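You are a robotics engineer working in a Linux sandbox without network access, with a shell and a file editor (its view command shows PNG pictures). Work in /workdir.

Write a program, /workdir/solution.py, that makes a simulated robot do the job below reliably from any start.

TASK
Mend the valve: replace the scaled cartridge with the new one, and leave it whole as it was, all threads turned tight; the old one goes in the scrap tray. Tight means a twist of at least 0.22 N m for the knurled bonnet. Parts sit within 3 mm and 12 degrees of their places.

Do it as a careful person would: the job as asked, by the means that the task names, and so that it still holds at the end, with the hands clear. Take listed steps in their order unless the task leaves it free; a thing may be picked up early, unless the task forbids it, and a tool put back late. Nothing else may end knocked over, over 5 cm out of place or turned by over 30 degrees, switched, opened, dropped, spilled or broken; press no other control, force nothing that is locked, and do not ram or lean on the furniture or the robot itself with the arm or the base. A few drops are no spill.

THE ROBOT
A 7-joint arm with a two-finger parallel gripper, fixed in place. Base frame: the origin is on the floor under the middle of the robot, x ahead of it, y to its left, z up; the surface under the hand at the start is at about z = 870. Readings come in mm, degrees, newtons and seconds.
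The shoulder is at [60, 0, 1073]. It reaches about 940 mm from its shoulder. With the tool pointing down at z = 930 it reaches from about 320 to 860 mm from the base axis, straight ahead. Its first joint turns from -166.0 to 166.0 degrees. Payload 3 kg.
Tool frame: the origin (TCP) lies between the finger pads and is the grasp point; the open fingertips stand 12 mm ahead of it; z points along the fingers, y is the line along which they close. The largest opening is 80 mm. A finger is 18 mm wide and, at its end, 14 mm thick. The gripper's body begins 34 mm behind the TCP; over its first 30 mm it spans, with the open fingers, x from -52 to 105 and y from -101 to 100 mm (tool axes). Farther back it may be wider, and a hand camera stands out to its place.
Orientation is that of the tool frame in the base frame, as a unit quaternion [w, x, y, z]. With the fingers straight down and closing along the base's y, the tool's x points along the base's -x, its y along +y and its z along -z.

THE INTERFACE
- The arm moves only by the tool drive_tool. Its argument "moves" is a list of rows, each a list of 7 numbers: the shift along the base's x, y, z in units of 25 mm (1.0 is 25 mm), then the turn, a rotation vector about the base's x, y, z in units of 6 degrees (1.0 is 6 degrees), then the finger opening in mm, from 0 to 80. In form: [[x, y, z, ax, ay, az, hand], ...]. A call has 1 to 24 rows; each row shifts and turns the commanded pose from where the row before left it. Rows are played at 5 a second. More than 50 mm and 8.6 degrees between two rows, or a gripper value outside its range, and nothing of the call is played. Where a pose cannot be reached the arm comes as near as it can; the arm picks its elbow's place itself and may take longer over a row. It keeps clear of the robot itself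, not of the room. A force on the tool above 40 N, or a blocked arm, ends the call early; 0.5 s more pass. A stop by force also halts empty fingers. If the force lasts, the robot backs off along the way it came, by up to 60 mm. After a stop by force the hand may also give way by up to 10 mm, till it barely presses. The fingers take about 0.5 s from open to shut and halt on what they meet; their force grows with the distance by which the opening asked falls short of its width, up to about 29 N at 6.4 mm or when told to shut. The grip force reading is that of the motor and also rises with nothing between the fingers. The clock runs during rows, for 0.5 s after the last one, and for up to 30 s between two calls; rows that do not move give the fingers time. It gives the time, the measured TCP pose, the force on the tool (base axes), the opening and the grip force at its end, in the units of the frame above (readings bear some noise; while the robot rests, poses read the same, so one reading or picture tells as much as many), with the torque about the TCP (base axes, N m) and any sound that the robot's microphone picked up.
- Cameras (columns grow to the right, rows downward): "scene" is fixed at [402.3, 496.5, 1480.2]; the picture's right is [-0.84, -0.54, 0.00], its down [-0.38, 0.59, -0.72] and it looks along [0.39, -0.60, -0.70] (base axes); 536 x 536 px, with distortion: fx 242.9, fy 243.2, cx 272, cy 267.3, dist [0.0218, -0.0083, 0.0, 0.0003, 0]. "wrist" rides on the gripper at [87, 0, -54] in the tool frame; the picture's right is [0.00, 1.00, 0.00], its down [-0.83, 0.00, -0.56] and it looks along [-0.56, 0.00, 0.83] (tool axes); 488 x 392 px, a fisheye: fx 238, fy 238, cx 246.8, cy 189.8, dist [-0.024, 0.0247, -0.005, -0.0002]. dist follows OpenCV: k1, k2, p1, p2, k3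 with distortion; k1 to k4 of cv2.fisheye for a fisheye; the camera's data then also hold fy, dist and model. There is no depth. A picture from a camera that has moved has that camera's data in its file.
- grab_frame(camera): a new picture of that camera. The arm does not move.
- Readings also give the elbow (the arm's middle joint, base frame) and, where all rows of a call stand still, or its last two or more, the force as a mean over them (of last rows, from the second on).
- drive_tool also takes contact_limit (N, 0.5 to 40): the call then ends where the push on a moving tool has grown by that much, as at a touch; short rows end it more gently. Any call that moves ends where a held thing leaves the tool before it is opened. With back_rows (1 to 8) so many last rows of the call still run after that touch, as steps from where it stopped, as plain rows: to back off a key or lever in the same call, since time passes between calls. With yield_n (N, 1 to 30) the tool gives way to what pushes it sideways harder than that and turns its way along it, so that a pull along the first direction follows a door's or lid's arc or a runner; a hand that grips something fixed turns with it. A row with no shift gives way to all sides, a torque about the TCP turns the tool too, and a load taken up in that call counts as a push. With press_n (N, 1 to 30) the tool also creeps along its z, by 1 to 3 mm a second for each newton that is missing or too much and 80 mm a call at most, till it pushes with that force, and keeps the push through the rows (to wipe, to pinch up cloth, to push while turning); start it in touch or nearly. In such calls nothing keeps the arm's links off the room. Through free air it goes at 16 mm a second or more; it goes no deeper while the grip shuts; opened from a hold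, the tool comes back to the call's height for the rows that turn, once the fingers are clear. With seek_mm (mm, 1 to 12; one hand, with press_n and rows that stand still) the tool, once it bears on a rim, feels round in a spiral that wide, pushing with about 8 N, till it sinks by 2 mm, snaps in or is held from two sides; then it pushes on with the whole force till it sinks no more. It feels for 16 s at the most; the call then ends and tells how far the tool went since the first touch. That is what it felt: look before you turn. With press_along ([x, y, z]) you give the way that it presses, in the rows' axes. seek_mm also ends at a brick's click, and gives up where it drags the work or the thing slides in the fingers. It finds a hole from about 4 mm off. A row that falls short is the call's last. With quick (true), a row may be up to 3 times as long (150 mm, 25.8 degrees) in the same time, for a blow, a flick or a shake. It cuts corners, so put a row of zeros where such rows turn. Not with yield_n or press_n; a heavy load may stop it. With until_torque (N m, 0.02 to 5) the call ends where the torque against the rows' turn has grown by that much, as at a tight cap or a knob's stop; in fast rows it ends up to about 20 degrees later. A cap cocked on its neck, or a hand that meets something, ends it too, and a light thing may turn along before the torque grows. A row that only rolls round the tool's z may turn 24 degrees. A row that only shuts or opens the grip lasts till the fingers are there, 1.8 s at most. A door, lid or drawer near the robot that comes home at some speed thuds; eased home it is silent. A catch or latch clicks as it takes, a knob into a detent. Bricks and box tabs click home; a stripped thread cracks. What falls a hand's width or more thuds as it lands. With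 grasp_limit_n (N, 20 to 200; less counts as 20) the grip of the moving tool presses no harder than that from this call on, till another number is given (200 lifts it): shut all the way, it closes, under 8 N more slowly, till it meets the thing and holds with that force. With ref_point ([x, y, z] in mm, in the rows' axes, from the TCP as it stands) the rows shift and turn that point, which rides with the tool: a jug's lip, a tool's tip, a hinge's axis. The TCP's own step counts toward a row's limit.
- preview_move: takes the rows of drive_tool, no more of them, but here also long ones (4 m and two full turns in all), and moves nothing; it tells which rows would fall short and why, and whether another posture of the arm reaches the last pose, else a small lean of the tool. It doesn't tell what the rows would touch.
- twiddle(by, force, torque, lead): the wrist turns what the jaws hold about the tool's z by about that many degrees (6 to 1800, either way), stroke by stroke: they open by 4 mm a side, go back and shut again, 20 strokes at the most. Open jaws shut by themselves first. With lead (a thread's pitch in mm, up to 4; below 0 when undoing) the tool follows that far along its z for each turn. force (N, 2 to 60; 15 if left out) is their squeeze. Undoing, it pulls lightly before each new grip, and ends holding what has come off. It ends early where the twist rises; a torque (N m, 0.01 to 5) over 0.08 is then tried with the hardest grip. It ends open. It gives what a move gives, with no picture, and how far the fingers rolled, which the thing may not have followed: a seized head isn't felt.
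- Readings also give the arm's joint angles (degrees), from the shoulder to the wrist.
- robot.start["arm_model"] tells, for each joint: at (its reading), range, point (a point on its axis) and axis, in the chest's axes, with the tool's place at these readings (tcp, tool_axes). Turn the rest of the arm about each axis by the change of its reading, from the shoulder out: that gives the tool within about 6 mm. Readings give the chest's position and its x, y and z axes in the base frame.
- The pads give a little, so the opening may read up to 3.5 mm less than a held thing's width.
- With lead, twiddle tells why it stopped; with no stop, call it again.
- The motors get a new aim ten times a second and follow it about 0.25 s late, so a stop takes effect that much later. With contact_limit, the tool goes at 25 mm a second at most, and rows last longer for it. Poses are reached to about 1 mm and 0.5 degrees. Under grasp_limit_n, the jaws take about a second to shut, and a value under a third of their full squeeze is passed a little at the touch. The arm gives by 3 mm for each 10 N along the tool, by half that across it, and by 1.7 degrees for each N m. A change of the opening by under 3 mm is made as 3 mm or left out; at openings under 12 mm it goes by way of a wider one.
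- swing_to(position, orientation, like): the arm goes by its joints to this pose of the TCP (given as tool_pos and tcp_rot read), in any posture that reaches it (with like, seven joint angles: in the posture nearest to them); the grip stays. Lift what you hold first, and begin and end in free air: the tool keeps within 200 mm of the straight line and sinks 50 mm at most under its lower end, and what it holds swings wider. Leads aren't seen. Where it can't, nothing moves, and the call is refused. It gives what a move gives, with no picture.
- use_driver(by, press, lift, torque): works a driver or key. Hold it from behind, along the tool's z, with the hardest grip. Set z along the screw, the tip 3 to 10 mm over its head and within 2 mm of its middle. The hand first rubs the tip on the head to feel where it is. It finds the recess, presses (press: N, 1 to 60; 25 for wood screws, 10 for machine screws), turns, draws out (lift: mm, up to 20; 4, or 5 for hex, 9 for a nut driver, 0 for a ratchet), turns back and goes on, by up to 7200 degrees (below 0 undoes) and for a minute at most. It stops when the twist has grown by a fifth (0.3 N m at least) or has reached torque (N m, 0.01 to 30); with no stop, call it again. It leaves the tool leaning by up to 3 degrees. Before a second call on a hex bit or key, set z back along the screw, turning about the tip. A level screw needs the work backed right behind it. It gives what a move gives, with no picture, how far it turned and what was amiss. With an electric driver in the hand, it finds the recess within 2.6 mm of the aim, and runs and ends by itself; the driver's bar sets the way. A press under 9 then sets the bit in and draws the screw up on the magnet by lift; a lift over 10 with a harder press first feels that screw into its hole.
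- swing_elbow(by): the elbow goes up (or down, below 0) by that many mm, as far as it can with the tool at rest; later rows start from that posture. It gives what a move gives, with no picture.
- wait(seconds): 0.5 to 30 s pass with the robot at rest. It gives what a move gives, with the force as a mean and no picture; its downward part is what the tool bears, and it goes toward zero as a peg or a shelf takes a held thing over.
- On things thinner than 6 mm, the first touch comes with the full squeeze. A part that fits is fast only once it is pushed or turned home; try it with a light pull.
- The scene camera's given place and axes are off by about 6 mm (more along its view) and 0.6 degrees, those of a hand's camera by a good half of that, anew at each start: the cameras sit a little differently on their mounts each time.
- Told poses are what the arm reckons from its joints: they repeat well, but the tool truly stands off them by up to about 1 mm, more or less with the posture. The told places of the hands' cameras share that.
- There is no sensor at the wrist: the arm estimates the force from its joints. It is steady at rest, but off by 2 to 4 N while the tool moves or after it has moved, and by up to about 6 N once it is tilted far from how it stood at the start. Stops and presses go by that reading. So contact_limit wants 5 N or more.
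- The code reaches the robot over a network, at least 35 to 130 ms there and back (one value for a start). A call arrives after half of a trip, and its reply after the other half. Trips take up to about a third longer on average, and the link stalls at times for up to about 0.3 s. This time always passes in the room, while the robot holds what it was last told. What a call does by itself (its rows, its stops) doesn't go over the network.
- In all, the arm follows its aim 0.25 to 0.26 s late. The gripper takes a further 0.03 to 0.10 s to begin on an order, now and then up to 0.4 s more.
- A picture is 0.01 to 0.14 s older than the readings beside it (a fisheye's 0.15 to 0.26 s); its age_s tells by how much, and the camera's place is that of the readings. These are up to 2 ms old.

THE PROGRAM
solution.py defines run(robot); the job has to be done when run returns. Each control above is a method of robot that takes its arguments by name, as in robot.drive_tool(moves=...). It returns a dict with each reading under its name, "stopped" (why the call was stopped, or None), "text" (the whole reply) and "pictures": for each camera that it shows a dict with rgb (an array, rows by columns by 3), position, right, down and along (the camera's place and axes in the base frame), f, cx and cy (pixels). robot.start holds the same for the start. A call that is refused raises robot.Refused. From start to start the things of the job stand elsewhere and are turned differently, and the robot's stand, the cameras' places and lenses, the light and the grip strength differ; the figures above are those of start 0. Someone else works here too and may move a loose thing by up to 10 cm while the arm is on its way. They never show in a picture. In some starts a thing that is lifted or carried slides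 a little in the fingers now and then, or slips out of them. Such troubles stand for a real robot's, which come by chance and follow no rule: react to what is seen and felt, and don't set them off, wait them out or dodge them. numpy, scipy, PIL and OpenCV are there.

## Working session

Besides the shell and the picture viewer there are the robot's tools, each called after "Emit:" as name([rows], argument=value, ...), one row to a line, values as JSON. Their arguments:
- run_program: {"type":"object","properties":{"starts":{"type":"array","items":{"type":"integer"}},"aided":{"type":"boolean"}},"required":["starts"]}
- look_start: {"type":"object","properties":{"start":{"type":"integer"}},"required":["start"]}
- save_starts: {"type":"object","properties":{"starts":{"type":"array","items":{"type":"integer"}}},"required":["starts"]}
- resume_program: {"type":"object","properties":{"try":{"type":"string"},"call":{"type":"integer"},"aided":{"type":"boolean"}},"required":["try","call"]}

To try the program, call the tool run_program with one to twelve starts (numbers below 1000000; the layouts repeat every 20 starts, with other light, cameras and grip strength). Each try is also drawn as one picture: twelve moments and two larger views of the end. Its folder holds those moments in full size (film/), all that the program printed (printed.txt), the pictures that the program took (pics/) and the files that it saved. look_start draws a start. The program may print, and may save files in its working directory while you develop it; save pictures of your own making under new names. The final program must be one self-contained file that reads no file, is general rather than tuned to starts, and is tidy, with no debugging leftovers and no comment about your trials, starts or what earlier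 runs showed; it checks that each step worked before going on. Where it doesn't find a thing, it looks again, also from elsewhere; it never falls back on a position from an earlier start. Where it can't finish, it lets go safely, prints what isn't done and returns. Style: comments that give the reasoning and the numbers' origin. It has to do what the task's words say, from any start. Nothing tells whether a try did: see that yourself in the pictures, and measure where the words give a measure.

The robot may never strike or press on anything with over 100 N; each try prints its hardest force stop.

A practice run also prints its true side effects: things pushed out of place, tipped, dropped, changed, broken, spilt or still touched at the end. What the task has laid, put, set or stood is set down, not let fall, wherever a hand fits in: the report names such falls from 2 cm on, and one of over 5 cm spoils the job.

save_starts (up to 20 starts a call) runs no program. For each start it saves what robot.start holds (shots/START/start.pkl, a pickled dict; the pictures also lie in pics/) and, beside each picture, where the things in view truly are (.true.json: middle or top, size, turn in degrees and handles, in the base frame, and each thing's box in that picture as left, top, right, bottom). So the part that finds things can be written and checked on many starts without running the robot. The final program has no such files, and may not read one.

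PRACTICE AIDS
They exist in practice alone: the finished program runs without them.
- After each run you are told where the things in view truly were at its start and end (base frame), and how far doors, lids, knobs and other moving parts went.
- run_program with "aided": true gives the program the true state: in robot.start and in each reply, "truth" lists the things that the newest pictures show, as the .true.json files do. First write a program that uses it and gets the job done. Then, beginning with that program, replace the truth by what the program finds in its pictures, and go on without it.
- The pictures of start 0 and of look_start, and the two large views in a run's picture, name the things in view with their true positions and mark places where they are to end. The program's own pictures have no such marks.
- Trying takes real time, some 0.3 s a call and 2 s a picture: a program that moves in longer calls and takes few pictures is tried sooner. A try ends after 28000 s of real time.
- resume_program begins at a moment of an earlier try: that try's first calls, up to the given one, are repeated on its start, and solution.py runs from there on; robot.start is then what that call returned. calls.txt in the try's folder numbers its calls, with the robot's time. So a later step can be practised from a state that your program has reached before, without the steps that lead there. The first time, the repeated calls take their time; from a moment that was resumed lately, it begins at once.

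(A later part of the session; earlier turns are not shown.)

View /workdir/a.png

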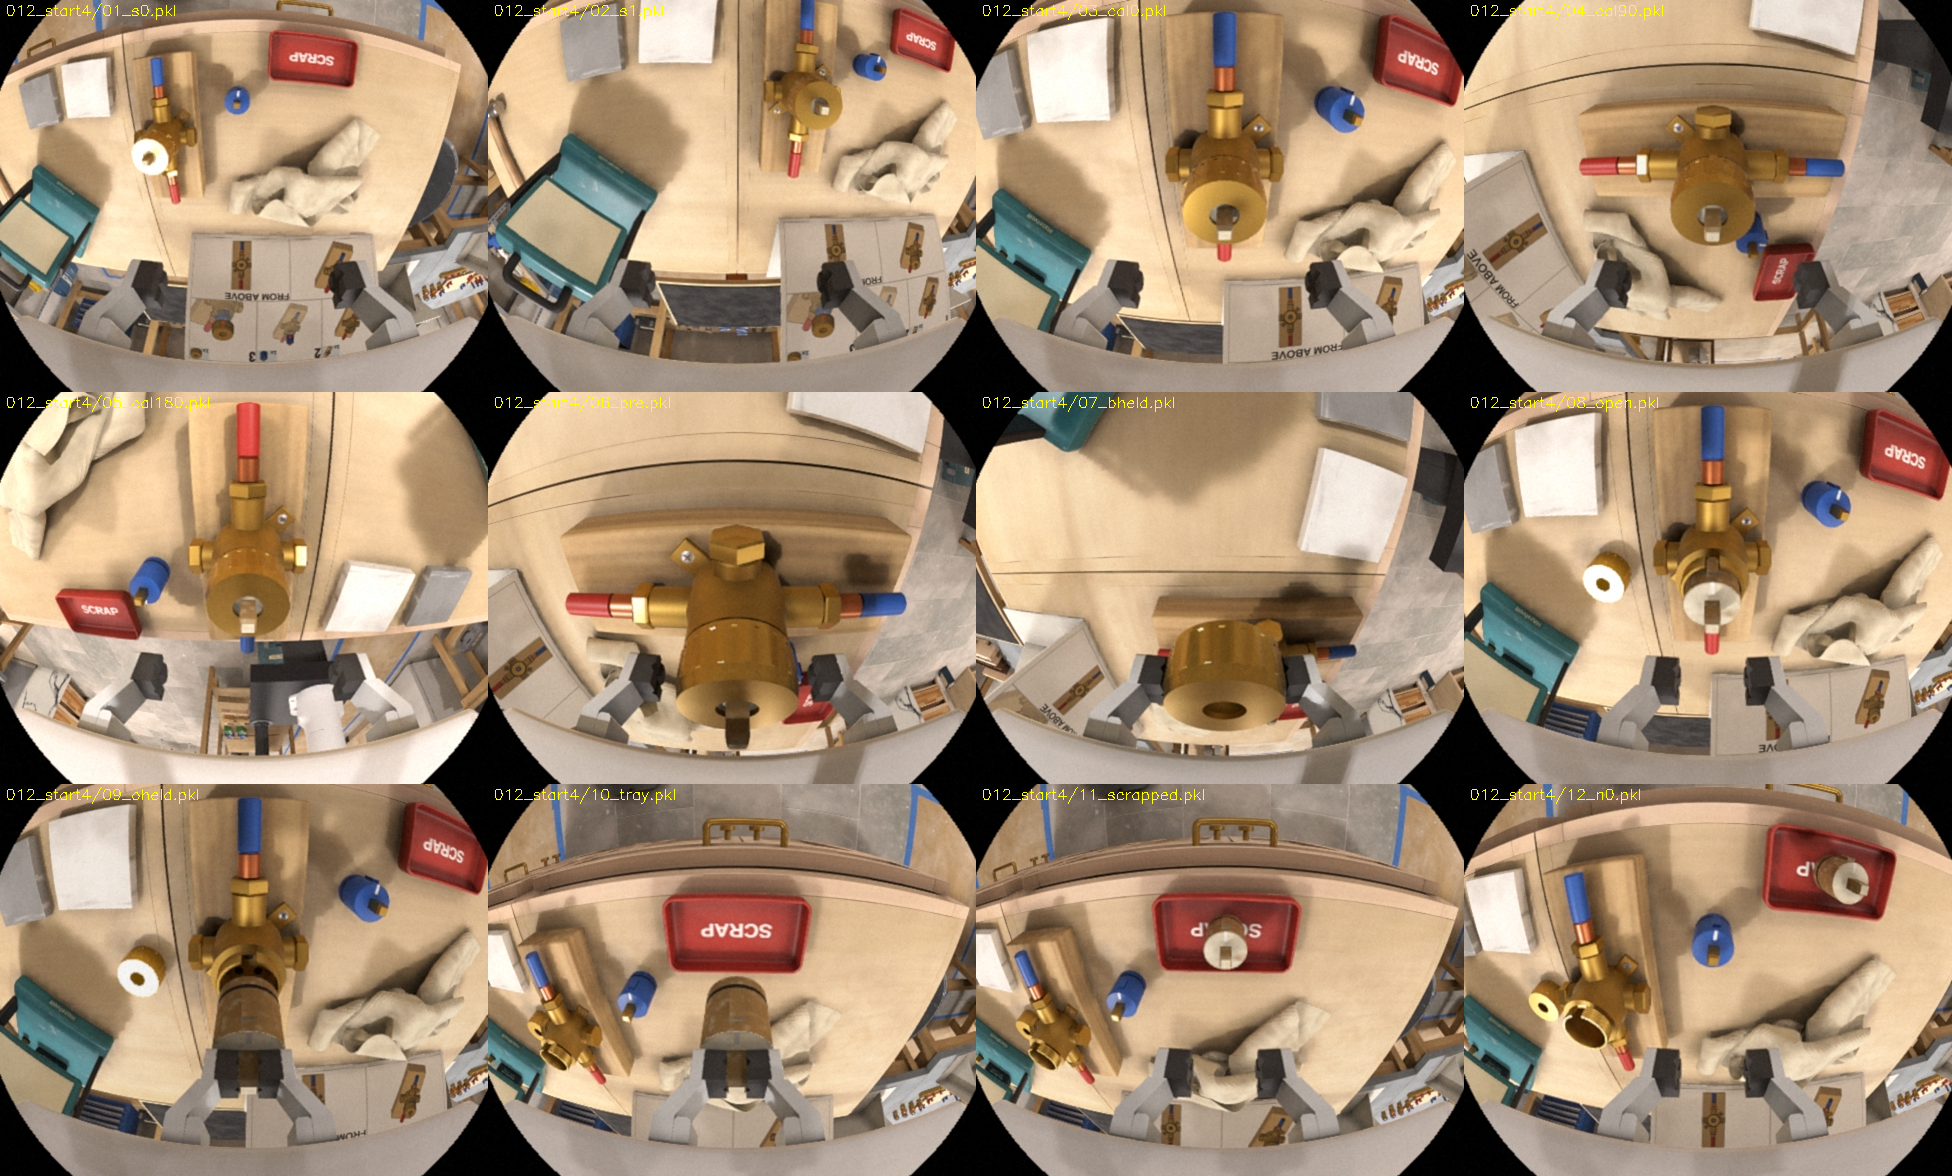

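```bash
cd /workdir && sed -n 1,75p runs/012_start4/log.txt | cut -c1-330
```

```text
drive_tool {} t: 1.8 | tool_pos: [625.6, 344.9, 1179.2] | tcp_rot: [0.001, -0.002, 1.0, 0.0] | ft_force: [0.1, -0.9, 0.1] | moment: [0.03, 0.01, -0.1] | grip_width: 80.1 | grasp_force: 0.0 | joint angles: [30.1, 19.6, 1.7, 76.3, -0.6, 84.0, 31.6]
     err [ 0.6 -0.1 -0.8] [ 0.   -0.11  0.23]
snap 1 s0
drive_tool {} t: 3.7 | tool_pos: [695.6, 145.0, 1149.8] | tcp_rot: [0.001, 0.002, 1.0, 0.001] | ft_force: [0.8, -0.1, 1.2] | moment: [0.21, -0.15, -0.13] | grip_width: 80.1 | grasp_force: 0.1 | joint angles: [16.6, 16.9, -4.5, 84.6, 1.3, 78.5, 12.3]
     err [ 0.6  0.  -0.2] [ 0.11 -0.11 -0.23]
snap 2 s1
drive_tool {} t: 5.3 | tool_pos: [655.5, 225.4, 1039.7] | tcp_rot: [0.002, 0.002, 1.0, 0.0] | ft_force: [0.9, -0.5, 0.5] | moment: [0.18, 0.13, -0.08] | grip_width: 80.1 | grasp_force: 0.1 | joint angles: [21.9, 16.7, -1.3, 101.0, 0.4, 62.1, 20.7]
     err [ 0.5  0.4 -0.3] [ 0.   -0.23 -0.23]
snap 3 cal0
drive_tool {} t: 8.5 | tool_pos: [655.6, 224.9, 1039.1] | tcp_rot: [-0.001, 0.708, -0.706, 0.002] | ft_force: [1.6, -1.2, 1.9] | moment: [0.13, 0.16, -0.02] | grip_width: 80.1 | grasp_force: 0.0 | joint angles: [12.7, 16.9, 9.0, 101.0, -3.2, 62.2, -67.4]
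     err [ 0.6 -0.1 -0.9] [-0.08 -0.24  0.16]
snap 4 cal90
drive_tool {} t: 11.7 | tool_pos: [655.7, 224.9, 1039.4] | tcp_rot: [0.0, 1.0, -0.001, -0.003] | ft_force: [0.0, 0.0, 1.4] | moment: [-0.1, 0.04, -0.17] | grip_width: 80.1 | grasp_force: 0.0 | joint angles: [3.1, 17.9, 19.6, 100.5, -6.5, 63.0, -155.0]
     err [ 0.7 -0.1 -0.6] [ 0.    0.34 -0.11]
snap 5 cal180
drive_tool {} t: 14.9 | tool_pos: [655.6, 225.4, 1040.1] | tcp_rot: [0.001, -0.706, 0.708, 0.002] | ft_force: [0.4, -1.0, 1.7] | moment: [0.3, -0.12, 0.01] | grip_width: 80.1 | grasp_force: 0.1 | joint angles: [14.6, 16.9, 6.8, 100.8, -2.0, 62.4, -67.9]
     err [0.6 0.4 0.1] [ 0.24  0.08 -0.16]
drive_tool {} t: 16.6 | tool_pos: [655.5, 225.0, 975.4] | tcp_rot: [0.001, -0.706, 0.708, 0.002] | ft_force: [0.3, -1.3, 1.9] | moment: [0.25, 0.12, -0.05] | grip_width: 70.0 | grasp_force: 0.0 | joint angles: [14.5, 20.8, 6.8, 105.1, -2.7, 54.3, -67.6]
     err [ 0.5  0.  -0.6] [ 0.24  0.08 -0.16]
snap 6 pre
drive_tool {} t: 18.0 | tool_pos: [655.4, 225.0, 975.3] | tcp_rot: [0.002, -0.706, 0.708, 0.002] | ft_force: [-1.7, -1.9, 1.6] | moment: [0.29, -0.55, -0.05] | grip_width: 50.8 | grasp_force: 24.8 | joint angles: [14.5, 20.7, 6.8, 105.2, -2.7, 54.2, -67.5]
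     err [ 0.4  0.  -0.7] [ 0.32 -0.   -0.16]
drive_tool {'press_n': 12} t: 19.9 | tool_pos: [655.4, 225.0, 975.2] | tcp_rot: [0.001, -0.707, 0.708, 0.0] | ft_force: [-2.2, -2.5, 10.9] | moment: [0.36, 0.14, -0.14] | grip_width: 50.8 | grasp_force: 25.0 | joint angles: [14.6, 20.8, 6.7, 105.1, -2.8, 54.1, -67.4]
     err [ 0.4  0.  -0.8] [ 0.08 -0.08 -0.08]
drive_tool {'press_n': 12} t: 20.9 | tool_pos: [655.4, 225.0, 975.2] | tcp_rot: [0.0, 0.735, -0.678, 0.001] | ft_force: [-2.8, -0.7, 12.1] | moment: [0.03, 0.5, 0.03] | grip_width: 50.8 | grasp_force: 25.0 | joint angles: [14.0, 20.8, 7.4, 105.1, -3.4, 54.2, -71.8]
     err [0. 0. 0.] [-0.08 -0.08 -0.3 ]
    -85.0 -90.0
drive_tool {'press_n': 12} t: 21.8 | tool_pos: [655.4, 225.0, 975.2] | tcp_rot: [-0.001, 0.765, -0.644, 0.001] | ft_force: [-3.5, -0.8, 12.2] | moment: [-0.16, 0.01, -0.09] | grip_width: 50.8 | grasp_force: 25.0 | joint angles: [13.3, 20.8, 8.2, 105.1, -3.6, 54.1, -76.8]
     err [0. 0. 0.] [ 0.01 -0.16  0.2 ]
    -80.0 -90.0
drive_tool {'press_n': 12} t: 22.8 | tool_pos: [655.4, 225.0, 975.2] | tcp_rot: [-0.001, 0.791, -0.611, 0.001] | ft_force: [-3.4, -2.2, 12.0] | moment: [0.31, 0.14, 0.15] | grip_width: 50.8 | grasp_force: 24.9 | joint angles: [12.6, 20.9, 8.9, 105.0, -4.0, 54.3, -81.4]
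     err [0. 0. 0.] [ 0.02 -0.16 -0.18]
    -75.0 -90.0
drive_tool {'press_n': 12} t: 23.7 | tool_pos: [655.4, 225.1, 975.2] | tcp_rot: [0.0, 0.819, -0.574, 0.0] | ft_force: [-5.6, -1.7, 12.4] | moment: [0.27, -0.28, -0.04] | grip_width: 50.8 | grasp_force: 25.4 | joint angles: [11.9, 21.0, 9.6, 104.9, -4.3, 54.4, -86.4]
     err [0.  0.1 0. ] [0.   0.   0.32]
    -70.0 -90.0
drive_tool {'press_n': 12} t: 24.6 | tool_pos: [655.4, 225.1, 975.2] | tcp_rot: [0.0, 0.842, -0.539, 0.001] | ft_force: [-2.6, -1.6, 13.3] | moment: [0.07, 0.39, -0.3] | grip_width: 50.8 | grasp_force: 24.8 | joint angles: [11.3, 21.1, 10.4, 104.9, -4.7, 54.5, -91.1]
     err [0. 0. 0.] [-0.06 -0.1  -0.2 ]
    -65.0 -90.0
twiddle {'by': -1800, 'force': 25, 'lead': -2} t: 88.0 | tool_pos: [654.1, 226.5, 980.3] | tcp_rot: [0.007, 0.839, 0.544, 0.0] | ft_force: [0.3, 0.1, 1.5] | moment: [0.1, 0.11, -0.15] | grip_width: 64.9 | grasp_force: 0.0 | joint angles: [-21.5, 28.5, 48.3, 104.2, -25.7, 58.5, -208.7] | fingers rolled: -850.0 | strokes: 6
twiddle {'by': -1800, 'force': 25, 'lead': -2} t: 144.9 | tool_pos: [653.6, 226.7, 988.8] | tcp_rot: [0.008, 0.884, 0.468, 0.002] | ft_force: [0.3, -1.5, -0.8] | moment: [0.27, -0.11, -0.36] | grip_width: 51.0 | grasp_force: 25.4 | joint angles: [-16.8, 25.3, 42.5, 104.4, -20.9, 57.9, -201.5] | fingers rolled: -710.0 | strokes: 
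drive_tool {} t: 146.2 | tool_pos: [653.1, 225.8, 994.1] | tcp_rot: [-0.001, 0.884, 0.468, -0.002] | ft_force: [2.7, 0.5, -1.8] | moment: [-0.07, 0.23, -0.34] | grip_width: 51.0 | grasp_force: 24.7 | joint angles: [-17.3, 25.1, 43.1, 103.8, -19.7, 59.0, -202.5]
     in hand [-1.3 -0.4  3.1] -180.0 1
     err [ 0.1 -0.2  0.3] [-0.01  0.26  0.  ]
drive_tool {} t: 147.6 | tool_pos: [653.2, 226.0, 1031.3] | tcp_rot: [0.0, 0.884, 0.468, -0.001] | ft_force: [0.1, 0.6, -0.8] | moment: [0.06, -0.01, -0.26] | grip_width: 51.0 | grasp_force: 25.0 | joint angles: [-18.1, 22.7, 44.3, 101.3, -17.5, 63.3, -203.8]
     in hand [-0.9  0.4  2.3] -180.0 1
     err [0.2 0.  1.3] [-0.05  0.1   0.  ]
drive_tool {} t: 152.1 | tool_pos: [698.8, 106.4, 1030.7] | tcp_rot: [0.001, 0.711, -0.703, -0.001] | ft_force: [-0.2, -0.2, 1.2] | moment: [0.04, 0.17, -0.14] | grip_width: 51.0 | grasp_force: 25.2 | joint angles: [-8.4, 20.4, 20.3, 98.5, -7.8, 62.7, -76.2]
     in hand [-0.6  0.8  2.7] -179.0 1
     err [0.8 0.4 0.7] [0.   0.16 0.65]
snap 7 bheld
drive_tool {} t: 153.7 | tool_pos: [699.1, 106.5, 905.3] | tcp_rot: [0.0, 0.708, -0.706, 0.0] | ft_force: [0.2, -0.6, 0.6] | moment: [0.04, 0.08, 0.15] | grip_width: 51.0 | grasp_force: 25.4 | joint angles: [-6.9, 29.5, 18.0, 104.4, -11.8, 48.0, -73.2]
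     in hand [-0.5  0.1  3.3] -179.0 1
     err [1.1 0.5 0.3] [0.   0.   0.16]
drive_tool {'contact_limit': 6} t: 155.6 | tool_pos: [698.8, 107.0, 886.8] | tcp_rot: [0.0, 0.708, -0.706, 0.0] | ft_force: [1.0, 0.1, 3.2] | moment: [0.13, 0.24, 0.05] | grip_width: 51.0 | grasp_force: 24.7 | joint angles: [-6.5, 31.2, 17.5, 104.6, -12.6, 46.0, -72.7] | stopped in row 7: the force on the tool changed by as much
     in hand [-0.   0.8  2.8] -179.0 0
drive_tool {} t: 156.8 | tool_pos: [698.8, 107.0, 886.8] | tcp_rot: [0.0, 0.708, -0.706, 0.0] | ft_force: [1.4, 0.0, 3.0] | moment: [0.14, 0.26, 0.04] | grip_width: 70.0 | grasp_force: 0.1 | joint angles: [-6.5, 31.2, 17.5, 104.6, -12.6, 46.0, -72.7]
     err [0. 0. 0.] [ 0.  0. -0.]
drive_tool {} t: 158.1 | tool_pos: [697.4, 105.8, 1040.7] | tcp_rot: [0.0, 0.708, -0.706, 0.0] | ft_force: [1.2, -0.1, -0.5] | moment: [0.19, 0.01, -0.21] | grip_width: 70.0 | grasp_force: 0.1 | joint angles: [-8.3, 19.4, 20.2, 98.3, -7.4, 63.6, -76.0]
     err [-0.6 -0.2  0.7] [ 0.  0. -0.]
drive_tool {} t: 161.2 | tool_pos: [652.6, 225.6, 1040.3] | tcp_rot: [0.001, 0.001, 1.0, 0.0] | ft_force: [0.6, -2.2, 1.0] | moment: [0.28, -0.04, -0.14] | grip_width: 29.9 | grasp_force: 0.1 | joint angles: [8.8, 16.7, 13.3, 101.5, -4.3, 62.2, 23.7]
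     err [-0.4 -0.4  0.3] [ 0.   -0.11 -0.11]
snap 8 open
drive_tool {} t: 162.4 | tool_pos: [652.6, 225.7, 998.5] | tcp_rot: [0.001, 0.0, 1.0, 0.001] | ft_force: [1.0, -1.1, 1.3] | moment: [0.11, 0.05, -0.09] | grip_width: 29.9 | grasp_force: 0.0 | joint angles: [9.0, 19.1, 13.0, 104.5, -5.0, 56.9, 24.0]
     err [-0.4 -0.3  0.5] [ 0.11 -0.11  0.  ]
drive_tool {} t: 163.6 | tool_pos: [652.6, 225.7, 998.4] | tcp_rot: [0.001, 0.0, 1.0, 0.0] | ft_force: [0.9, -1.3, 1.0] | moment: [0.11, 0.06, -0.09] | grip_width: 8.6 | grasp_force: 24.9 | joint angles: [9.0, 19.1, 13.0, 104.5, -5.0, 56.9, 24.1]
     err [-0.4 -0.3  0.4] [ 0.   -0.11  0.  ]
drive_tool {} t: 165.1 | tool_pos: [652.1, 225.5, 1036.1] | tcp_rot: [0.001, 0.0, 1.0, 0.001] | ft_force: [1.1, 0.2, -0.6] | moment: [0.04, 0.12, -0.19] | grip_width: 8.6 | grasp_force: 24.4 | joint angles: [8.9, 16.8, 13.2, 101.9, -4.3, 61.6, 23.6]
     in hand [ 0.2  0.4 26.1] -90.0 0
     err [-0.9 -0.5  0.1] [ 0.11 -0.11  0.  ]
snap 9 oheld
drive_tool {} t: 167.2 | tool_pos: [544.0, 438.0, 1030.0] | tcp_rot: [0.001, 0.0, 1.0, 0.001] | ft_force: [1.3, -1.1, 1.3] | moment: [0.18, 0.17, -0.25] | grip_width: 8.6 | grasp_force: 24.7 | joint angles: [24.9, 21.1, 19.7, 97.5, -7.8, 62.6, 46.9]
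     in hand [ 1.1 -0.1 26. ] -90.0 0
     err [-1.  0.  0.] [ 0.11 -0.11  0.  ]
snap 10 tray
```

```bash
cd /workdir && cat > exp1.py <<'EOF'
import numpy as np, pickle
from scipy.spatial.transform import Rotation as Rot
DOWN=np.array([[-1.,0,0],[0,1,0],[0,0,-1]])
def Rz(a): return Rot.from_euler('z',a,degrees=True).as_matrix()
def qmat(q): return Rot.from_quat([q[1],q[2],q[3],q[0]]).as_matrix()
def wrap(a): return (a+180)%360-180
B,O,N,V='knurled bonnet','scaled cartridge','new cartridge','shower valve'
class Arm:
    def __init__(s,robot):
        s.r=robot; s.last=robot.start; s.hand=80.; s.n=0; s.T={}; s.note(robot.start); s.yaw=0.; s.sync(); s.out=open('log.txt','w')
    def log(s,*a): print(*a,file=s.out); s.out.flush()
    def note(s,r):
        for x in r.get('truth',[]): s.T[x['name']]=x
    @property
    def p(s): return np.array(s.last['tool_pos'],float)
    @property
    def R(s): return qmat(s.last['tcp_rot'])
    def myaw(s): R=s.R; return s.yaw+wrap(np.degrees(np.arctan2(-R[1,0],-R[0,0]))-s.yaw)
    def sync(s):
        R=s.R; s.cp=s.p; s.cR=R; s.yaw=s.myaw()
        az=np.degrees(np.arctan2(s.p[1],s.p[0])); guess=az-s.last['joint angles'][6]
        s.yaw=guess+wrap(s.yaw-guess)
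    def call(s,name,**k):
        r=getattr(s.r,name)(**k); s.last=r; s.note(r)
        b=s.T.get(B,{}); v=s.T.get(V,{})
        s.log(r['t'],len(k.get('moves',[])),{a:b for a,b in k.items() if a!='moves'},'p',r['tool_pos'],'yaw %.1f'%s.myaw(),'F',r.get('mean force',r['ft_force']),'Mz',r['moment'][2],'w',r['grip_width'],'j',[round(r['joint angles'][i]) for i in (2,6)],'B',b.get('centre'),b.get('yaw'),b.get('tilt'),'V',v.get('centre'),v.get('yaw'),r['stopped'] or '',' '.join(l for l in r['text'].split('\n') if 'sound' in l or 'click' in l or 'crack' in l))
        return r
    def go(s,p=None,yaw=None,hand=None,step=40,astep=8,hold=0,**k):
        if hand is not None: s.hand=hand
        p=s.cp if p is None else np.array(p,float); yaw=s.yaw if yaw is None else yaw
        n=int(max(1,np.ceil(np.linalg.norm(p-s.cp)/step),np.ceil(abs(yaw-s.yaw)/astep-1e-6)))
        rows=[];R=s.cR
        for i in range(1,n+1):
            R2=Rz(s.yaw+(yaw-s.yaw)*i/n)@DOWN
            rows.append([*map(float,(p-s.cp)/n/25),*map(float,Rot.from_matrix(R2@R.T).as_rotvec(degrees=True)/6),s.hand]);R=R2
        rows+=[[0,0,0,0,0,0,s.hand]]*hold
        s.cp,s.cR,s.yaw=p,R,yaw
        for i in range(0,len(rows),24):
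            r=s.call('drive_tool',moves=rows[i:i+24],**k)
            if r['stopped']: s.sync(); break
        return r
    def snap(s,tag,cam='wrist'):
        r=s.r.grab_frame(camera=cam); s.note(r); s.n+=1
        pickle.dump(dict(pic=r['pictures'][cam],p=s.p,R=s.R,truth=dict(s.T),w=s.last['grip_width'],yaw=s.yaw),open(f'{s.n:02d}_{tag}.pkl','wb'))
    def at(s,n): return np.array(s.T[n]['centre'][:2])
def run(robot):
    a=Arm(robot)
    v=a.at(B); az=np.degrees(np.arctan2(v[1],v[0])); lo=az-60
    a.go([*v,1060],lo,hold=1); v=a.at(B)
    z=976.
    a.go([*v,z],hand=64,step=15,hold=1)
    a.go(hand=0,hold=1)
    a.go(hold=5,press_n=12); a.go(yaw=lo+24,astep=2,press_n=12)
    a.go(hand=64,hold=1); a.log('after press',a.p-a.cp); a.go([*v,z],lo,hold=1); a.log('   ',a.p-a.cp)
    turned=24
    for i in range(7):
        a.log('stroke',i,turned)
        a.go(hand=0)
        a.go(yaw=lo+192,astep=24,hold=2); turned+=192
        z=976+turned/180
        a.go(hand=64); a.go([*v,z]); a.go(yaw=lo,astep=24,hold=1)
    a.go(hand=0)
    for i in range(8):
        turned+=24; z=976+turned/180
        a.log('fine',turned)
        a.go([*v,z+.5],yaw=a.yaw+24,hold=2)
    a.go([*v,z+5],step=2,hold=3)
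    a.go([*v,1030],step=10,hold=2); a.snap('bheld')
    print('off',a.T[B]['centre'],a.T[V]['centre'],a.T[V]['yaw'])
    hi=lo+192
    a.go([*v,1015],step=5);a.go([*v,975],step=2,contact_limit=6); z0=a.p[2]; a.go([*v,z0],hold=2)
    turned=0
    for i in range(7):
        a.log('on',i,turned)
        a.go(hand=0); a.go([*v,z0-(turned+192)/180]); a.go(yaw=lo,astep=24,hold=2); turned+=192
        a.go(hand=64); a.go(yaw=hi,astep=24,hold=1)
    a.go([*v,976]); a.go(hand=0); a.go(hold=5,press_n=12)
    for i in range(3):
        y0=a.myaw(); r=a.go(yaw=a.yaw-72,astep=3,press_n=12,until_torque=.3); turned+=y0-a.myaw(); a.log('turned',turned)
        if r['stopped']: break
    a.go(hold=4,press_n=12)
    print('on',round(turned),a.last['moment'][2],a.T[B]['centre'],a.T[B]['yaw'],a.T[V]['centre'],a.T[V]['yaw'])
    a.go(hand=64,hold=2); a.go([*v,1040],hold=1)
EOF
cp exp1.py solution.py
```

```text
(no output)
```

Emit:
run_program(starts=[1,5], aided=true)

```text
start 1: the program ran to its end; ended at 162 s after 99 calls; force stops 0; side effects: none; picture: runs/013_start1/film.png
truly, at the start (base frame, mm): new cartridge middle [628.0, 366.0, 900.0], turned -61.0 degrees; knurled bonnet middle [605.0, 175.0, 973.0], turned -90.0 degrees; scaled cartridge middle [604.0, 175.0, 972.0], turned -90.0 degrees; tray top [504.0, 424.0, 874.0], turned -82.0 degrees; stone sample middle [520.0, 20.0, 878.0], turned -96.0 degrees; stone sample middle [521.0, -112.0, 878.0], turned -90.0 degrees; shower valve middle [605.0, 175.0, 920.0], turned -90.0 degrees; flood light head middle [758.0, -144.0, 1023.0], turned to 0.0 degrees (shut 0.0, open 60.0)
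truly, at the end (base frame, mm): new cartridge middle [628.0, 366.0, 900.0], turned -61.0 degrees; knurled bonnet middle [605.0, 175.0, 974.0], turned 117.0 degrees; scaled cartridge middle [603.0, 175.0, 972.0], turned -90.0 degrees; tray top [504.0, 424.0, 874.0], turned -82.0 degrees; shower valve middle [605.0, 175.0, 920.0], turned -90.0 degrees; stone sample middle [520.0, 20.0, 878.0], turned -96.0 degrees; canvas drop cloth middle [717.0, 395.0, 891.0], its own corners [[694.0, 403.0, 872.0], [772.0, 271.0, 871.0], [711.0, 345.0, 928.0], [612.0, 531.0, 872.0]], 17% lying open; scrap tray middle [504.0, 424.0, 881.0], turned -82.0 degrees; stone sample middle [521.0, -112.0, 878.0], turned -90.0 degrees; flood light head middle [758.0, -144.0, 1023.0], turned to 0.0 degrees (shut 0.0, open 60.0); island cabinet drawer middle [631.0, 400.0, 740.0], slid to 0.0 (shut 0.0, open 400.0); shower valve leaflet middle [924.0, 418.0, 1003.0], turned -88.0 degrees; flood light middle [808.0, -186.0, 955.0], turned -130.0 degrees
truly, parts that move: flood light head turns from 0 (shut) to 60 (open) degrees: 0 at the start, 0 to 0 on the way, 0 at the end; island cabinet drawer slides from 0 (shut) to 400 (open) mm: 0 at the start, 0 to 0 on the way, 0 at the end; drawer cabinet drawer slides from 0 (shut) to 400 (open) mm: 0 at the start, 0 to 0 on the way, 0 at the end
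off [604.0, 175.0, 1026.0] [604.0, 175.0, 920.0] -90.0
on 1354 0.02 [605.0, 175.0, 974.0] 117.0 [605.0, 175.0, 920.0] -90.0

start 5: the program ran to its end; ended at 170 s after 100 calls; force stops 0; side effects: none; picture: runs/013_start5/film.png
truly, at the start (base frame, mm): new cartridge middle [531.0, 319.0, 900.0], turned -159.0 degrees; knurled bonnet middle [605.0, 225.0, 973.0], turned -90.0 degrees; scaled cartridge middle [604.0, 225.0, 972.0], turned -90.0 degrees; tray top [520.0, 462.0, 874.0], turned -112.0 degrees; scrap tray middle [520.0, 462.0, 881.0], turned -112.0 degrees; shower valve middle [605.0, 225.0, 920.0], turned -90.0 degrees; stone sample middle [520.0, 70.0, 878.0], turned -96.0 degrees
truly, at the end (base frame, mm): new cartridge middle [531.0, 319.0, 900.0], turned -159.0 degrees; knurled bonnet middle [604.0, 225.0, 973.0], turned 17.0 degrees; scaled cartridge middle [602.0, 225.0, 972.0], turned -89.0 degrees; tray top [520.0, 462.0, 874.0], turned -112.0 degrees; shower valve middle [604.0, 225.0, 920.0], turned -90.0 degrees; stone sample middle [520.0, 70.0, 878.0], turned -96.0 degrees; canvas drop cloth middle [717.0, 445.0, 891.0], its own corners [[694.0, 453.0, 872.0], [772.0, 321.0, 871.0], [711.0, 395.0, 928.0], [612.0, 581.0, 872.0]], 17% lying open; scrap tray middle [520.0, 462.0, 881.0], turned -112.0 degrees; stone sample middle [521.0, -62.0, 878.0], turned -90.0 degrees; flood light head middle [758.0, -94.0, 1023.0], turned to 0.0 degrees (shut 0.0, open 60.0); island cabinet drawer middle [631.0, 450.0, 740.0], slid to 0.0 (shut 0.0, open 400.0); shower valve leaflet middle [934.0, 434.0, 1003.0], turned -83.0 degrees; flood light middle [808.0, -136.0, 955.0], turned -130.0 degrees
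truly, parts that move: flood light head turns from 0 (shut) to 60 (open) degrees: 0 at the start, 0 to 0 on the way, 0 at the end; island cabinet drawer slides from 0 (shut) to 400 (open) mm: 0 at the start, 0 to 0 on the way, 0 at the end; drawer cabinet drawer slides from 0 (shut) to 400 (open) mm: 0 at the start, 0 to 0 on the way, 0 at the end
off [604.0, 226.0, 1026.0] [605.0, 225.0, 920.0] -89.0
on 1446 -0.21 [604.0, 225.0, 973.0] 17.0 [604.0, 225.0, 920.0] -90.0
```

```bash
cd /workdir; cut -c1-230 runs/013_start1/log.txt | sed 's/\.0,/,/g; s/\.0\]/]/g'
```

```text
2.5 10 {} p [605.3, 174.8, 1059.8] yaw -43.9 F [-0.2, -0.4, 1.2] Mz 0.02 w 80.0 j [19, 63] B [605, 175, 973] -90.0 0 V [605, 175, 920] -90.0  
4.5 7 {} p [604.5, 175.1, 975.9] yaw -43.9 F [-0.8, 0.1, 0.8] Mz 0.13 w 64.0 j [18, 65] B [605, 175, 973] -90.0 0 V [605, 175, 920] -90.0  
5.7 2 {} p [604.6, 175.1, 976] yaw -43.9 F [-0.5, 0.26, 1.14] Mz -0.03 w 50.8 j [18, 65] B [605, 175, 973] -90.0 0 V [605, 175, 920] -90.0  
7.4 6 {'press_n': 12} p [604.6, 175.1, 975.9] yaw -43.9 F [-3.63, -0.9, 10.48] Mz 0.1 w 50.8 j [18, 65] B [605, 175, 973] -90.0 0 V [605, 175, 920] -90.0  
10.4 12 {'press_n': 12} p [604.6, 175, 976] yaw -20.0 F [-2.8, -1.9, 11] Mz 0.04 w 50.8 j [20, 42] B [605, 175, 973] -66.0 0 V [605, 175, 920] -90.0  
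11.9 2 {} p [604.5, 175, 975.9] yaw -20.0 F [-0.13, -1.37, 1.07] Mz 0.03 w 63.8 j [20, 41] B [605, 175, 973] -66.0 0 V [605, 175, 920] -90.0  
after press [-0.5  0.  -0.1]
13.3 4 {} p [604.6, 174.9, 970.6] yaw -44.0 F [0.3, -1.1, 0.5] Mz 0.08 w 63.8 j [18, 65] B [605, 175, 973] -66.0 0 V [605, 175, 920] -90.0  
    [-0.4 -0.1 -5.4]
stroke 0 24
14.8 1 {} p [604.6, 175, 970.6] yaw -44.0 F [0.42, -1.08, 0.83] Mz 0.11 w 50.8 j [18, 65] B [605, 175, 973] -66.0 0 V [605, 175, 920] -90.0  
17.3 10 {} p [605.2, 174.6, 971.5] yaw 148.2 F [1.28, -2.1, 3.82] Mz 0.02 w 50.8 j [38, -123] B [604, 175, 974] 126.0 0 V [604, 175, 920] -90.0  
18.7 1 {} p [605.2, 174.5, 971.5] yaw 148.4 F [-0.17, -0.35, 1.79] Mz 0.11 w 63.8 j [38, -123] B [604, 175, 974] 127.0 0 V [604, 175, 920] -90.0  
19.4 1 {} p [604.7, 175.4, 971.9] yaw 148.4 F [-0.2, -0.3, 1.6] Mz 0.08 w 63.8 j [38, -123] B [604, 175, 974] 127.0 0 V [604, 175, 920] -90.0  
21.8 9 {} p [604.7, 175.2, 971.9] yaw -44.2 F [0.5, -1.2, 1.1] Mz 0.11 w 63.8 j [16, 65] B [604, 175, 974] 127.0 0 V [604, 175, 920] -90.0  
stroke 1 216
23.2 1 {} p [604.7, 175, 971.9] yaw -44.2 F [0.38, -1.28, 1.63] Mz 0.06 w 50.2 j [16, 65] B [604, 175, 974] 127.0 0 V [604, 175, 920] -90.0  
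25.8 10 {} p [605, 174.7, 972.7] yaw 148.4 F [-0.97, -1.05, 2.81] Mz 0.13 w 50.2 j [37, -123] B [604, 175, 975] -41.0 0 V [604, 175, 920] -90.0  
26.8 1 {} p [604.7, 174.5, 971.6] yaw 148.0 F [-0.75, -0.37, 1.32] Mz 0.11 w 64.0 j [37, -123] B [604, 175, 975] -41.0 0 V [604, 175, 920] -90.0  
27.5 1 {} p [605, 174.4, 972.7] yaw 148.0 F [-0.5, -0.4, 1] Mz -0.06 w 64.0 j [37, -123] B [604, 175, 975] -41.0 0 V [604, 175, 920] -90.0  
29.9 9 {} p [604.5, 174.5, 972.9] yaw -44.0 F [-1.7, -1.6, 1.8] Mz 0.28 w 64.0 j [16, 64] B [604, 175, 975] -41.0 0 V [604, 175, 920] -90.0  
stroke 2 408
31.3 1 {} p [604.7, 174.5, 972.9] yaw -43.9 F [-1.49, -1.57, 1.79] Mz 0.23 w 50.6 j [16, 64] B [604, 175, 975] -41.0 0 V [604, 175, 920] -90.0  
33.9 10 {} p [605, 174.3, 974] yaw 148.3 F [-1.67, -1.42, 3.94] Mz -0.15 w 50.6 j [36, -123] B [604, 175, 976] 151.0 0 V [604, 175, 920] -90.0  
34.8 1 {} p [604.7, 174.6, 972.8] yaw 148.0 F [-1.49, -1.42, 2.13] Mz -0.07 w 63.6 j [36, -123] B [604, 175, 976] 151.0 0 V [604, 175, 920] -90.0  
35.6 1 {} p [604.8, 174.6, 973.8] yaw 147.8 F [-1.4, -1.3, 1] Mz -0.05 w 63.6 j [36, -123] B [604, 175, 976] 151.0 0 V [604, 175, 920] -90.0  
37.9 9 {} p [604.6, 174.8, 974] yaw -44.0 F [0.1, -0.6, 1.6] Mz 0.04 w 63.6 j [15, 64] B [604, 175, 976] 151.0 0 V [604, 175, 920] -90.0  
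stroke 3 600
39.4 1 {} p [604.5, 174.9, 974.1] yaw -43.9 F [0.03, -0.59, 1.76] Mz -0.03 w 50.4 j [15, 64] B [604, 175, 976] 151.0 0 V [604, 175, 920] -90.0  
42.0 10 {} p [604.9, 174.3, 975.1] yaw 148.1 F [-0.87, -1.09, 3.56] Mz 0.07 w 50.4 j [36, -124] B [604, 175, 977] -17.0 0 V [604, 175, 920] -90.0  
42.7 1 {} p [604.9, 174.5, 974] yaw 148.2 F [-0.76, 0.15, 1.41] Mz -0.12 w 64.5 j [36, -123] B [604, 175, 977] -17.0 0 V [604, 175, 920] -90.0  
43.5 1 {} p [605, 174.5, 975.3] yaw 148.1 F [-1.4, 0.2, 0.5] Mz -0.08 w 64.5 j [36, -123] B [604, 175, 977] -17.0 0 V [604, 175, 920] -90.0  
45.8 9 {} p [604.8, 174.6, 974.8] yaw -44.0 F [0.3, -0.7, 0.8] Mz 0.07 w 64.5 j [15, 64] B [604, 175, 977] -17.0 0 V [604, 175, 920] -90.0  
stroke 4 792
46.8 1 {} p [604.8, 174.4, 974.8] yaw -44.0 F [0.25, -0.65, 0.96] Mz 0.06 w 50.6 j [15, 64] B [604, 175, 977] -17.0 0 V [604, 175, 920] -90.0  
49.3 10 {} p [604.7, 174.5, 975.7] yaw 148.1 F [-0.87, -0.34, 0.89] Mz 0.07 w 50.6 j [36, -123] B [604, 175, 979] 175.0 0 V [604, 175, 920] -90.0  
50.1 1 {} p [604.7, 174.6, 975.4] yaw 148.1 F [-0.84, 0.07, 0.79] Mz 0.05 w 63.6 j [36, -123] B [604, 175, 979] 175.0 0 V [604, 175, 920] -90.0  
50.8 1 {} p [604.8, 174.8, 976.5] yaw 148.1 F [-1.1, 0, 1.1] Mz 0.01 w 63.6 j [36, -124] B [604, 175, 979] 175.0 0 V [604, 175, 920] -90.0  
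53.2 9 {} p [605.1, 174.6, 976.5] yaw -44.2 F [0.4, -1, 0.7] Mz 0.04 w 63.6 j [15, 65] B [604, 175, 979] 175.0 0 V [604, 175, 920] -90.0  
stroke 5 984
54.6 1 {} p [605, 174.5, 976.5] yaw -44.0 F [0.43, -0.95, 0.87] Mz -0.02 w 50.6 j [15, 64] B [604, 175, 979] 175.0 0 V [604, 175, 920] -90.0  
57.2 10 {} p [604.5, 174.7, 977.4] yaw 148.5 F [-0.94, -0.6, 3.66] Mz 0.07 w 50.6 j [36, -124] B [604, 175, 980] 8.0 0 V [604, 175, 920] -90.0  
58.1 1 {} p [604.5, 174.9, 976.3] yaw 148.1 F [-0.34, -0.38, 1.32] Mz 0.12 w 63.6 j [36, -124] B [604, 175, 980] 8.0 0 V [604, 175, 920] -90.0  
58.9 1 {} p [604.7, 174.6, 977.4] yaw 148.1 F [0.3, -0.2, 0.9] Mz -0.03 w 63.6 j [36, -124] B [604, 175, 980] 8.0 0 V [604, 175, 920] -90.0  
61.3 9 {} p [605, 174.7, 977.2] yaw -44.2 F [-0.6, -1.5, -0.2] Mz 0.01 w 63.6 j [16, 65] B [604, 175, 980] 8.0 0 V [604, 175, 920] -90.0  
stroke 6 1176
62.7 1 {} p [604.9, 174.6, 977.1] yaw -44.0 F [-0.46, -1.61, 0.03] Mz 0.02 w 50.4 j [16, 64] B [604, 175, 980] 8.0 0 V [604, 175, 920] -90.0  
65.3 10 {} p [604.6, 174.6, 978.2] yaw 148.4 F [-1.66, -1.33, 3.72] Mz -0.09 w 50.4 j [36, -124] B [604, 175, 981] -160.0 0 V [604, 175, 920] -90.0  
66.2 1 {} p [604.9, 174.7, 977] yaw 148.1 F [-1.16, -0.87, 1.67] Mz 0.15 w 64.5 j [36, -124] B [604, 175, 981] -160.0 0 V [604, 175, 920] -90.0  
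67.0 1 {} p [604.8, 174.6, 978.5] yaw 148.1 F [-0.6, -0.7, 1.1] Mz 0.06 w 64.5 j [36, -124] B [604, 175, 981] -160.0 0 V [604, 175, 920] -90.0  
69.3 9 {} p [605, 174.9, 978.5] yaw -43.9 F [-0.6, -1.7, 0.4] Mz -0.08 w 64.5 j [16, 64] B [604, 175, 981] -160.0 0 V [604, 175, 920] -90.0  
70.8 1 {} p [604.9, 174.7, 978.6] yaw -43.9 F [-0.71, -1.65, 0.69] Mz -0.1 w 50.6 j [16, 64] B [604, 175, 981] -160.0 0 V [604, 175, 920] -90.0  
fine 1392
73.1 5 {} p [604.9, 174.7, 978.7] yaw -19.9 F [-0.23, -0.58, 0.29] Mz 0.06 w 50.6 j [18, 40] B [604, 175, 981] -136.0 0 V [604, 175, 920] -90.0  
fine 1416
74.7 5 {} p [604.9, 174.8, 978.8] yaw 4.1 F [0.43, 0.14, -0.06] Mz 0.01 w 50.6 j [19, 17] B [604, 175, 981] -112.0 0 V [604, 175, 920] -90.0  
fine 1440
76.2 5 {} p [604.9, 174.8, 979] yaw 28.0 F [-1.68, -0.48, 0.58] Mz 0.02 w 50.6 j [21, -7] B [604, 175, 981] -88.0 0 V [604, 175, 920] -90.0  
fine 1464
77.8 5 {} p [604.6, 175.1, 979.7] yaw 52.0 F [-1.42, -0.19, 0.98] Mz 0.02 w 50.8 j [27, -30] B [604, 175, 982] -64.0 0 V [604, 175, 920] -90.0  
fine 1488
79.3 5 {} p [604.6, 175.1, 979.6] yaw 76.0 F [-1.06, -0.56, 0.94] Mz 0.08 w 50.8 j [29, -53] B [604, 175, 982] -40.0 0 V [604, 175, 920] -90.0  
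fine 1512
80.9 5 {} p [604.5, 175.3, 979.8] yaw 99.9 F [-0.67, -0.21, 1.1] Mz -0.09 w 50.8 j [31, -76] B [604, 175, 982] -16.0 0 V [604, 175, 920] -90.0  
fine 1536
82.5 5 {} p [604.6, 175.2, 979.9] yaw 123.9 F [-0.8, -0.17, 0.28] Mz -0.01 w 50.8 j [33, -100] B [604, 175, 982] 8.0 0 V [604, 175, 920] -90.0  
fine 1560
84.0 5 {} p [604.6, 175.2, 980] yaw 147.8 F [-0.92, -0.57, 0.93] Mz -0.06 w 50.8 j [35, -124] B [604, 175, 982] 32.0 0 V [604, 175, 920] -90.0  
86.5 6 {} p [604.6, 175, 983] yaw 147.8 F [-0.41, -1.13, -0.06] Mz -0.07 w 50.8 j [36, -124] B [604, 175, 985] 32.0 0 V [604, 175, 920] -90.0  
88.5 7 {} p [604.5, 175.1, 1024] yaw 147.8 F [-1.65, -0.74, -0.76] Mz -0.14 w 50.8 j [36, -126] B [604, 175, 1026] 32.0 0 V [604, 175, 920] -90.0  
89.7 3 {} p [604.6, 175.3, 1009.2] yaw 147.8 F [-0.6, -1.4, 0.1] Mz 0.22 w 50.8 j [36, -125] B [604, 175, 1011] 32.0 0 V [604, 175, 920] -90.0  
93.6 20 {'contact_limit': 6} p [604.4, 174.6, 978.8] yaw 147.8 F [-1.6, -1.2, 0.9] Mz 0.15 w 50.8 j [35, -124] B [604, 175, 981] 32.0 0 V [604, 175, 920] -90.0 stopped in row 17: the force on the tool changed by as muc
94.8 3 {} p [604.4, 174.6, 978.8] yaw 147.8 F [-4.72, -2.94, 1.67] Mz 0.15 w 50.8 j [35, -124] B [604, 175, 981] 32.0 0 V [604, 175, 920] -90.0  
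on 0 0
95.5 1 {} p [604.4, 174.6, 978.8] yaw 147.8 F [-4.74, -2.94, 1.68] Mz 0.16 w 50.8 j [35, -124] B [604, 175, 981] 32.0 0 V [604, 175, 920] -90.0  
96.3 1 {} p [604.4, 174.6, 978.8] yaw 147.8 F [-5.4, -3.4, 3.6] Mz 0.14 w 50.8 j [35, -124] B [604, 175, 981] 32.0 0 V [604, 175, 920] -90.0  
98.8 10 {} p [605.5, 174.9, 977.7] yaw -43.8 F [-3.67, -2.14, 1.5] Mz 0.02 w 50.8 j [15, 64] B [605, 175, 980] -160.0 0 V [605, 175, 920] -90.0  
99.8 1 {} p [605.6, 175.1, 977.8] yaw -43.8 F [-0.8, -0.54, 0.93] Mz 0.01 w 63.8 j [15, 64] B [605, 175, 980] -160.0 0 V [605, 175, 920] -90.0  
102.1 9 {} p [605, 175.1, 977.7] yaw 148.4 F [-1.2, -0.9, 2.4] Mz -0.04 w 63.8 j [35, -124] B [605, 175, 980] -160.0 0 V [605, 175, 920] -90.0  
on 1 192
103.6 1 {} p [605, 175.2, 977.8] yaw 148.3 F [-1.16, -0.64, 2.55] Mz 0.01 w 50.6 j [35, -124] B [605, 175, 980] -159.0 0 V [605, 175, 920] -90.0  
104.3 1 {} p [605, 175.2, 977.8] yaw 148.3 F [-1.6, -0.7, 4.9] Mz 0.0 w 50.6 j [35, -124] B [605, 175, 980] -159.0 0 V [605, 175, 920] -90.0  
106.9 10 {} p [606, 174.5, 976.8] yaw -43.8 F [1.19, -2.79, 2.2] Mz 0.02 w 50.4 j [14, 64] B [605, 175, 979] 9.0 0 V [605, 175, 920] -90.0  
107.8 1 {} p [605.2, 175.2, 976.8] yaw -43.6 F [-0.78, -1.6, 1.62] Mz -0.05 w 63.4 j [14, 64] B [605, 175, 979] 8.0 0 V [605, 175, 920] -90.0  
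110.2 9 {} p [605.6, 175.1, 976.4] yaw 148.6 F [-1.4, -0.5, 0.2] Mz 0.02 w 63.4 j [35, -124] B [605, 175, 979] 8.0 0 V [605, 175, 920] -90.0  
on 2 384
111.7 1 {} p [605.5, 175.1, 976.5] yaw 148.4 F [-0.98, -0.58, 0.42] Mz 0.07 w 50.8 j [35, -124] B [605, 175, 979] 8.0 0 V [605, 175, 920] -90.0  
112.4 1 {} p [605.5, 175.1, 976.5] yaw 148.4 F [-1.3, -0.7, 2.5] Mz 0.07 w 50.8 j [35, -124] B [605, 175, 979] 8.0 0 V [605, 175, 920] -90.0  
115.0 10 {} p [605.8, 175, 975.5] yaw -43.8 F [-1.73, -0.68, 1.64] Mz 0.08 w 50.8 j [14, 64] B [605, 175, 978] 176.0 0 V [605, 175, 920] -90.0  
116.3 1 {} p [605.8, 175, 975.5] yaw -43.8 F [-0.94, 0.2, 0.59] Mz 0.13 w 63.8 j [14, 64] B [605, 175, 978] 176.0 0 V [605, 175, 920] -90.0  
118.7 9 {} p [605.3, 175.1, 975.4] yaw 148.4 F [-0.5, -0.7, 0.8] Mz 0.0 w 63.8 j [31, -125] B [605, 175, 978] 176.0 0 V [605, 175, 920] -90.0  
on 3 576
120.2 1 {} p [605.4, 175.2, 975.8] yaw 148.4 F [-0.81, -0.32, 0.74] Mz 0.0 w 50.8 j [31, -125] B [605, 175, 978] 176.0 0 V [605, 175, 920] -90.0  
120.9 1 {} p [605.4, 175.2, 975.8] yaw 148.4 F [-1.3, -0.5, 3.3] Mz -0.03 w 50.8 j [31, -125] B [605, 175, 978] 176.0 0 V [605, 175, 920] -90.0  
123.5 10 {} p [605.9, 174.6, 974.7] yaw -43.9 F [0.86, -1.04, 1.17] Mz 0.03 w 50.8 j [11, 64] B [605, 175, 977] -16.0 0 V [605, 175, 920] -90.0  
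124.4 1 {} p [605.1, 175.5, 974.6] yaw -43.6 F [-0.52, -0.25, 0.96] Mz 0.12 w 63.8 j [11, 64] B [605, 175, 977] -16.0 0 V [605, 175, 920] -90.0  
126.8 9 {} p [605.2, 174.9, 973.9] yaw 148.4 F [-0.2, -0.5, 0.4] Mz 0.04 w 63.8 j [32, -125] B [605, 175, 977] -16.0 0 V [605, 175, 920] -90.0  
on 4 768
128.2 1 {} p [605.1, 174.9, 974.5] yaw 148.4 F [-0.26, -0.4, 0.31] Mz 0.11 w 50.6 j [32, -125] B [605, 175, 977] -16.0 0 V [605, 175, 920] -90.0  
129.0 1 {} p [605.1, 174.9, 974.5] yaw 148.4 F [-0.5, -0.5, 2.6] Mz 0.15 w 50.6 j [32, -125] B [605, 175, 977] -16.0 0 V [605, 175, 920] -90.0  
131.5 10 {} p [605.8, 174.5, 973.5] yaw -44.0 F [2.15, -1.98, 1.67] Mz 0.08 w 50.6 j [12, 64] B [605, 175, 976] 152.0 0 V [605, 175, 920] -90.0  
132.5 1 {} p [605, 175.4, 973.7] yaw -43.6 F [-0.19, -1.27, 0.87] Mz 0.05 w 63.6 j [12, 64] B [605, 175, 976] 152.0 0 V [605, 175, 920] -90.0  
134.8 9 {} p [604.9, 175.1, 973.2] yaw 148.4 F [-1.5, 0.1, -0.1] Mz 0.18 w 63.6 j [32, -125] B [605, 175, 976] 152.0 0 V [605, 175, 920] -90.0  
on 5 960
136.3 1 {} p [605, 175.1, 973.6] yaw 148.3 F [-1.29, 0, 0.24] Mz 0.11 w 50.8 j [32, -125] B [605, 175, 976] 152.0 0 V [605, 175, 920] -90.0  
137.1 1 {} p [605, 175.1, 973.6] yaw 148.3 F [-1.8, -0.2, 2.7] Mz 0.11 w 50.8 j [32, -124] B [605, 175, 976] 152.0 0 V [605, 175, 920] -90.0  
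139.6 10 {} p [605.6, 174.3, 972.4] yaw -43.8 F [1.63, -2.19, 1.55] Mz 0.07 w 50.8 j [12, 64] B [605, 175, 975] -40.0 0 V [605, 175, 920] -90.0  
141.0 1 {} p [605.5, 174.3, 972.3] yaw -44.0 F [-0.38, -0.55, 0.59] Mz 0.12 w 63.8 j [12, 64] B [605, 175, 975] -41.0 0 V [605, 175, 920] -90.0  
143.3 9 {} p [605.3, 174.7, 972.3] yaw 148.4 F [-0.5, 0.2, 0.7] Mz -0.1 w 63.8 j [29, -126] B [605, 175, 975] -41.0 0 V [605, 175, 920] -90.0  
on 6 1152
144.8 1 {} p [605.1, 174.6, 972.4] yaw 148.4 F [-0.68, 0.25, 1.4] Mz 0.0 w 50.4 j [29, -126] B [605, 175, 975] -41.0 0 V [605, 175, 920] -90.0  
145.6 1 {} p [605.3, 174.6, 972.4] yaw 148.4 F [-2.7, -0.4, 2.3] Mz -0.09 w 50.4 j [29, -126] B [605, 175, 975] -41.0 0 V [605, 175, 920] -90.0  
148.1 10 {} p [605, 174.6, 971.2] yaw -43.9 F [-0.6, 0.61, 1.68] Mz 0.1 w 50.4 j [10, 64] B [605, 175, 974] 127.0 0 V [605, 175, 920] -90.0  
149.1 1 {} p [605.7, 175.2, 971.2] yaw -43.8 F [-0.46, -0.25, 1.02] Mz 0.05 w 64.5 j [10, 64] B [605, 175, 974] 127.0 0 V [605, 175, 920] -90.0  
151.4 9 {} p [605.5, 175, 971.5] yaw 148.4 F [-0.1, 0.3, 1.1] Mz 0.02 w 64.5 j [30, -125] B [605, 175, 974] 127.0 0 V [605, 175, 920] -90.0  
152.2 1 {} p [605.6, 175, 976.1] yaw 148.2 F [-1, -0.5, 1.5] Mz 0.08 w 64.5 j [30, -125] B [605, 175, 974] 127.0 0 V [605, 175, 920] -90.0  
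153.7 1 {} p [605.4, 174.8, 976] yaw 148.2 F [-0.2, -0.55, 1.86] Mz -0.13 w 51.0 j [30, -125] B [605, 175, 974] 127.0 0 V [605, 175, 920] -90.0  
155.5 6 {'press_n': 12} p [605.4, 174.7, 976] yaw 148.3 F [-3.46, -1.48, 10.63] Mz -0.2 w 51.0 j [30, -125] B [605, 175, 974] 127.0 0 V [605, 175, 920] -90.0  
157.6 24 {'press_n': 12, 'until_torque': 0.3} p [605.4, 174.7, 975.9] yaw 138.1 F [2.4, 0.6, 0.8] Mz 0.08 w 51.0 j [29, -115] B [605, 175, 974] 117.0 0 V [605, 175, 920] -90.0 stopped in row 4: the torque grew by the a
turned 1354.2577180279563
159.1 5 {'press_n': 12} p [605.4, 174.7, 975.8] yaw 138.1 F [-3.94, -2.21, 11.65] Mz 0.02 w 51.0 j [29, -115] B [605, 175, 974] 117.0 0 V [605, 175, 920] -90.0  
161.3 3 {} p [605.3, 174.7, 975.9] yaw 138.1 F [0.4, -0.74, 0.98] Mz 0.05 w 64.0 j [29, -115] B [605, 175, 974] 117.0 0 V [605, 175, 920] -90.0  
162.5 3 {} p [604.7, 175.5, 1034.6] yaw 138.1 F [-0.5, -1.3, 0.6] Mz 0.01 w 64.0 j [30, -117] B [605, 175, 974] 117.0 0 V [605, 175, 920] -90.0  
```

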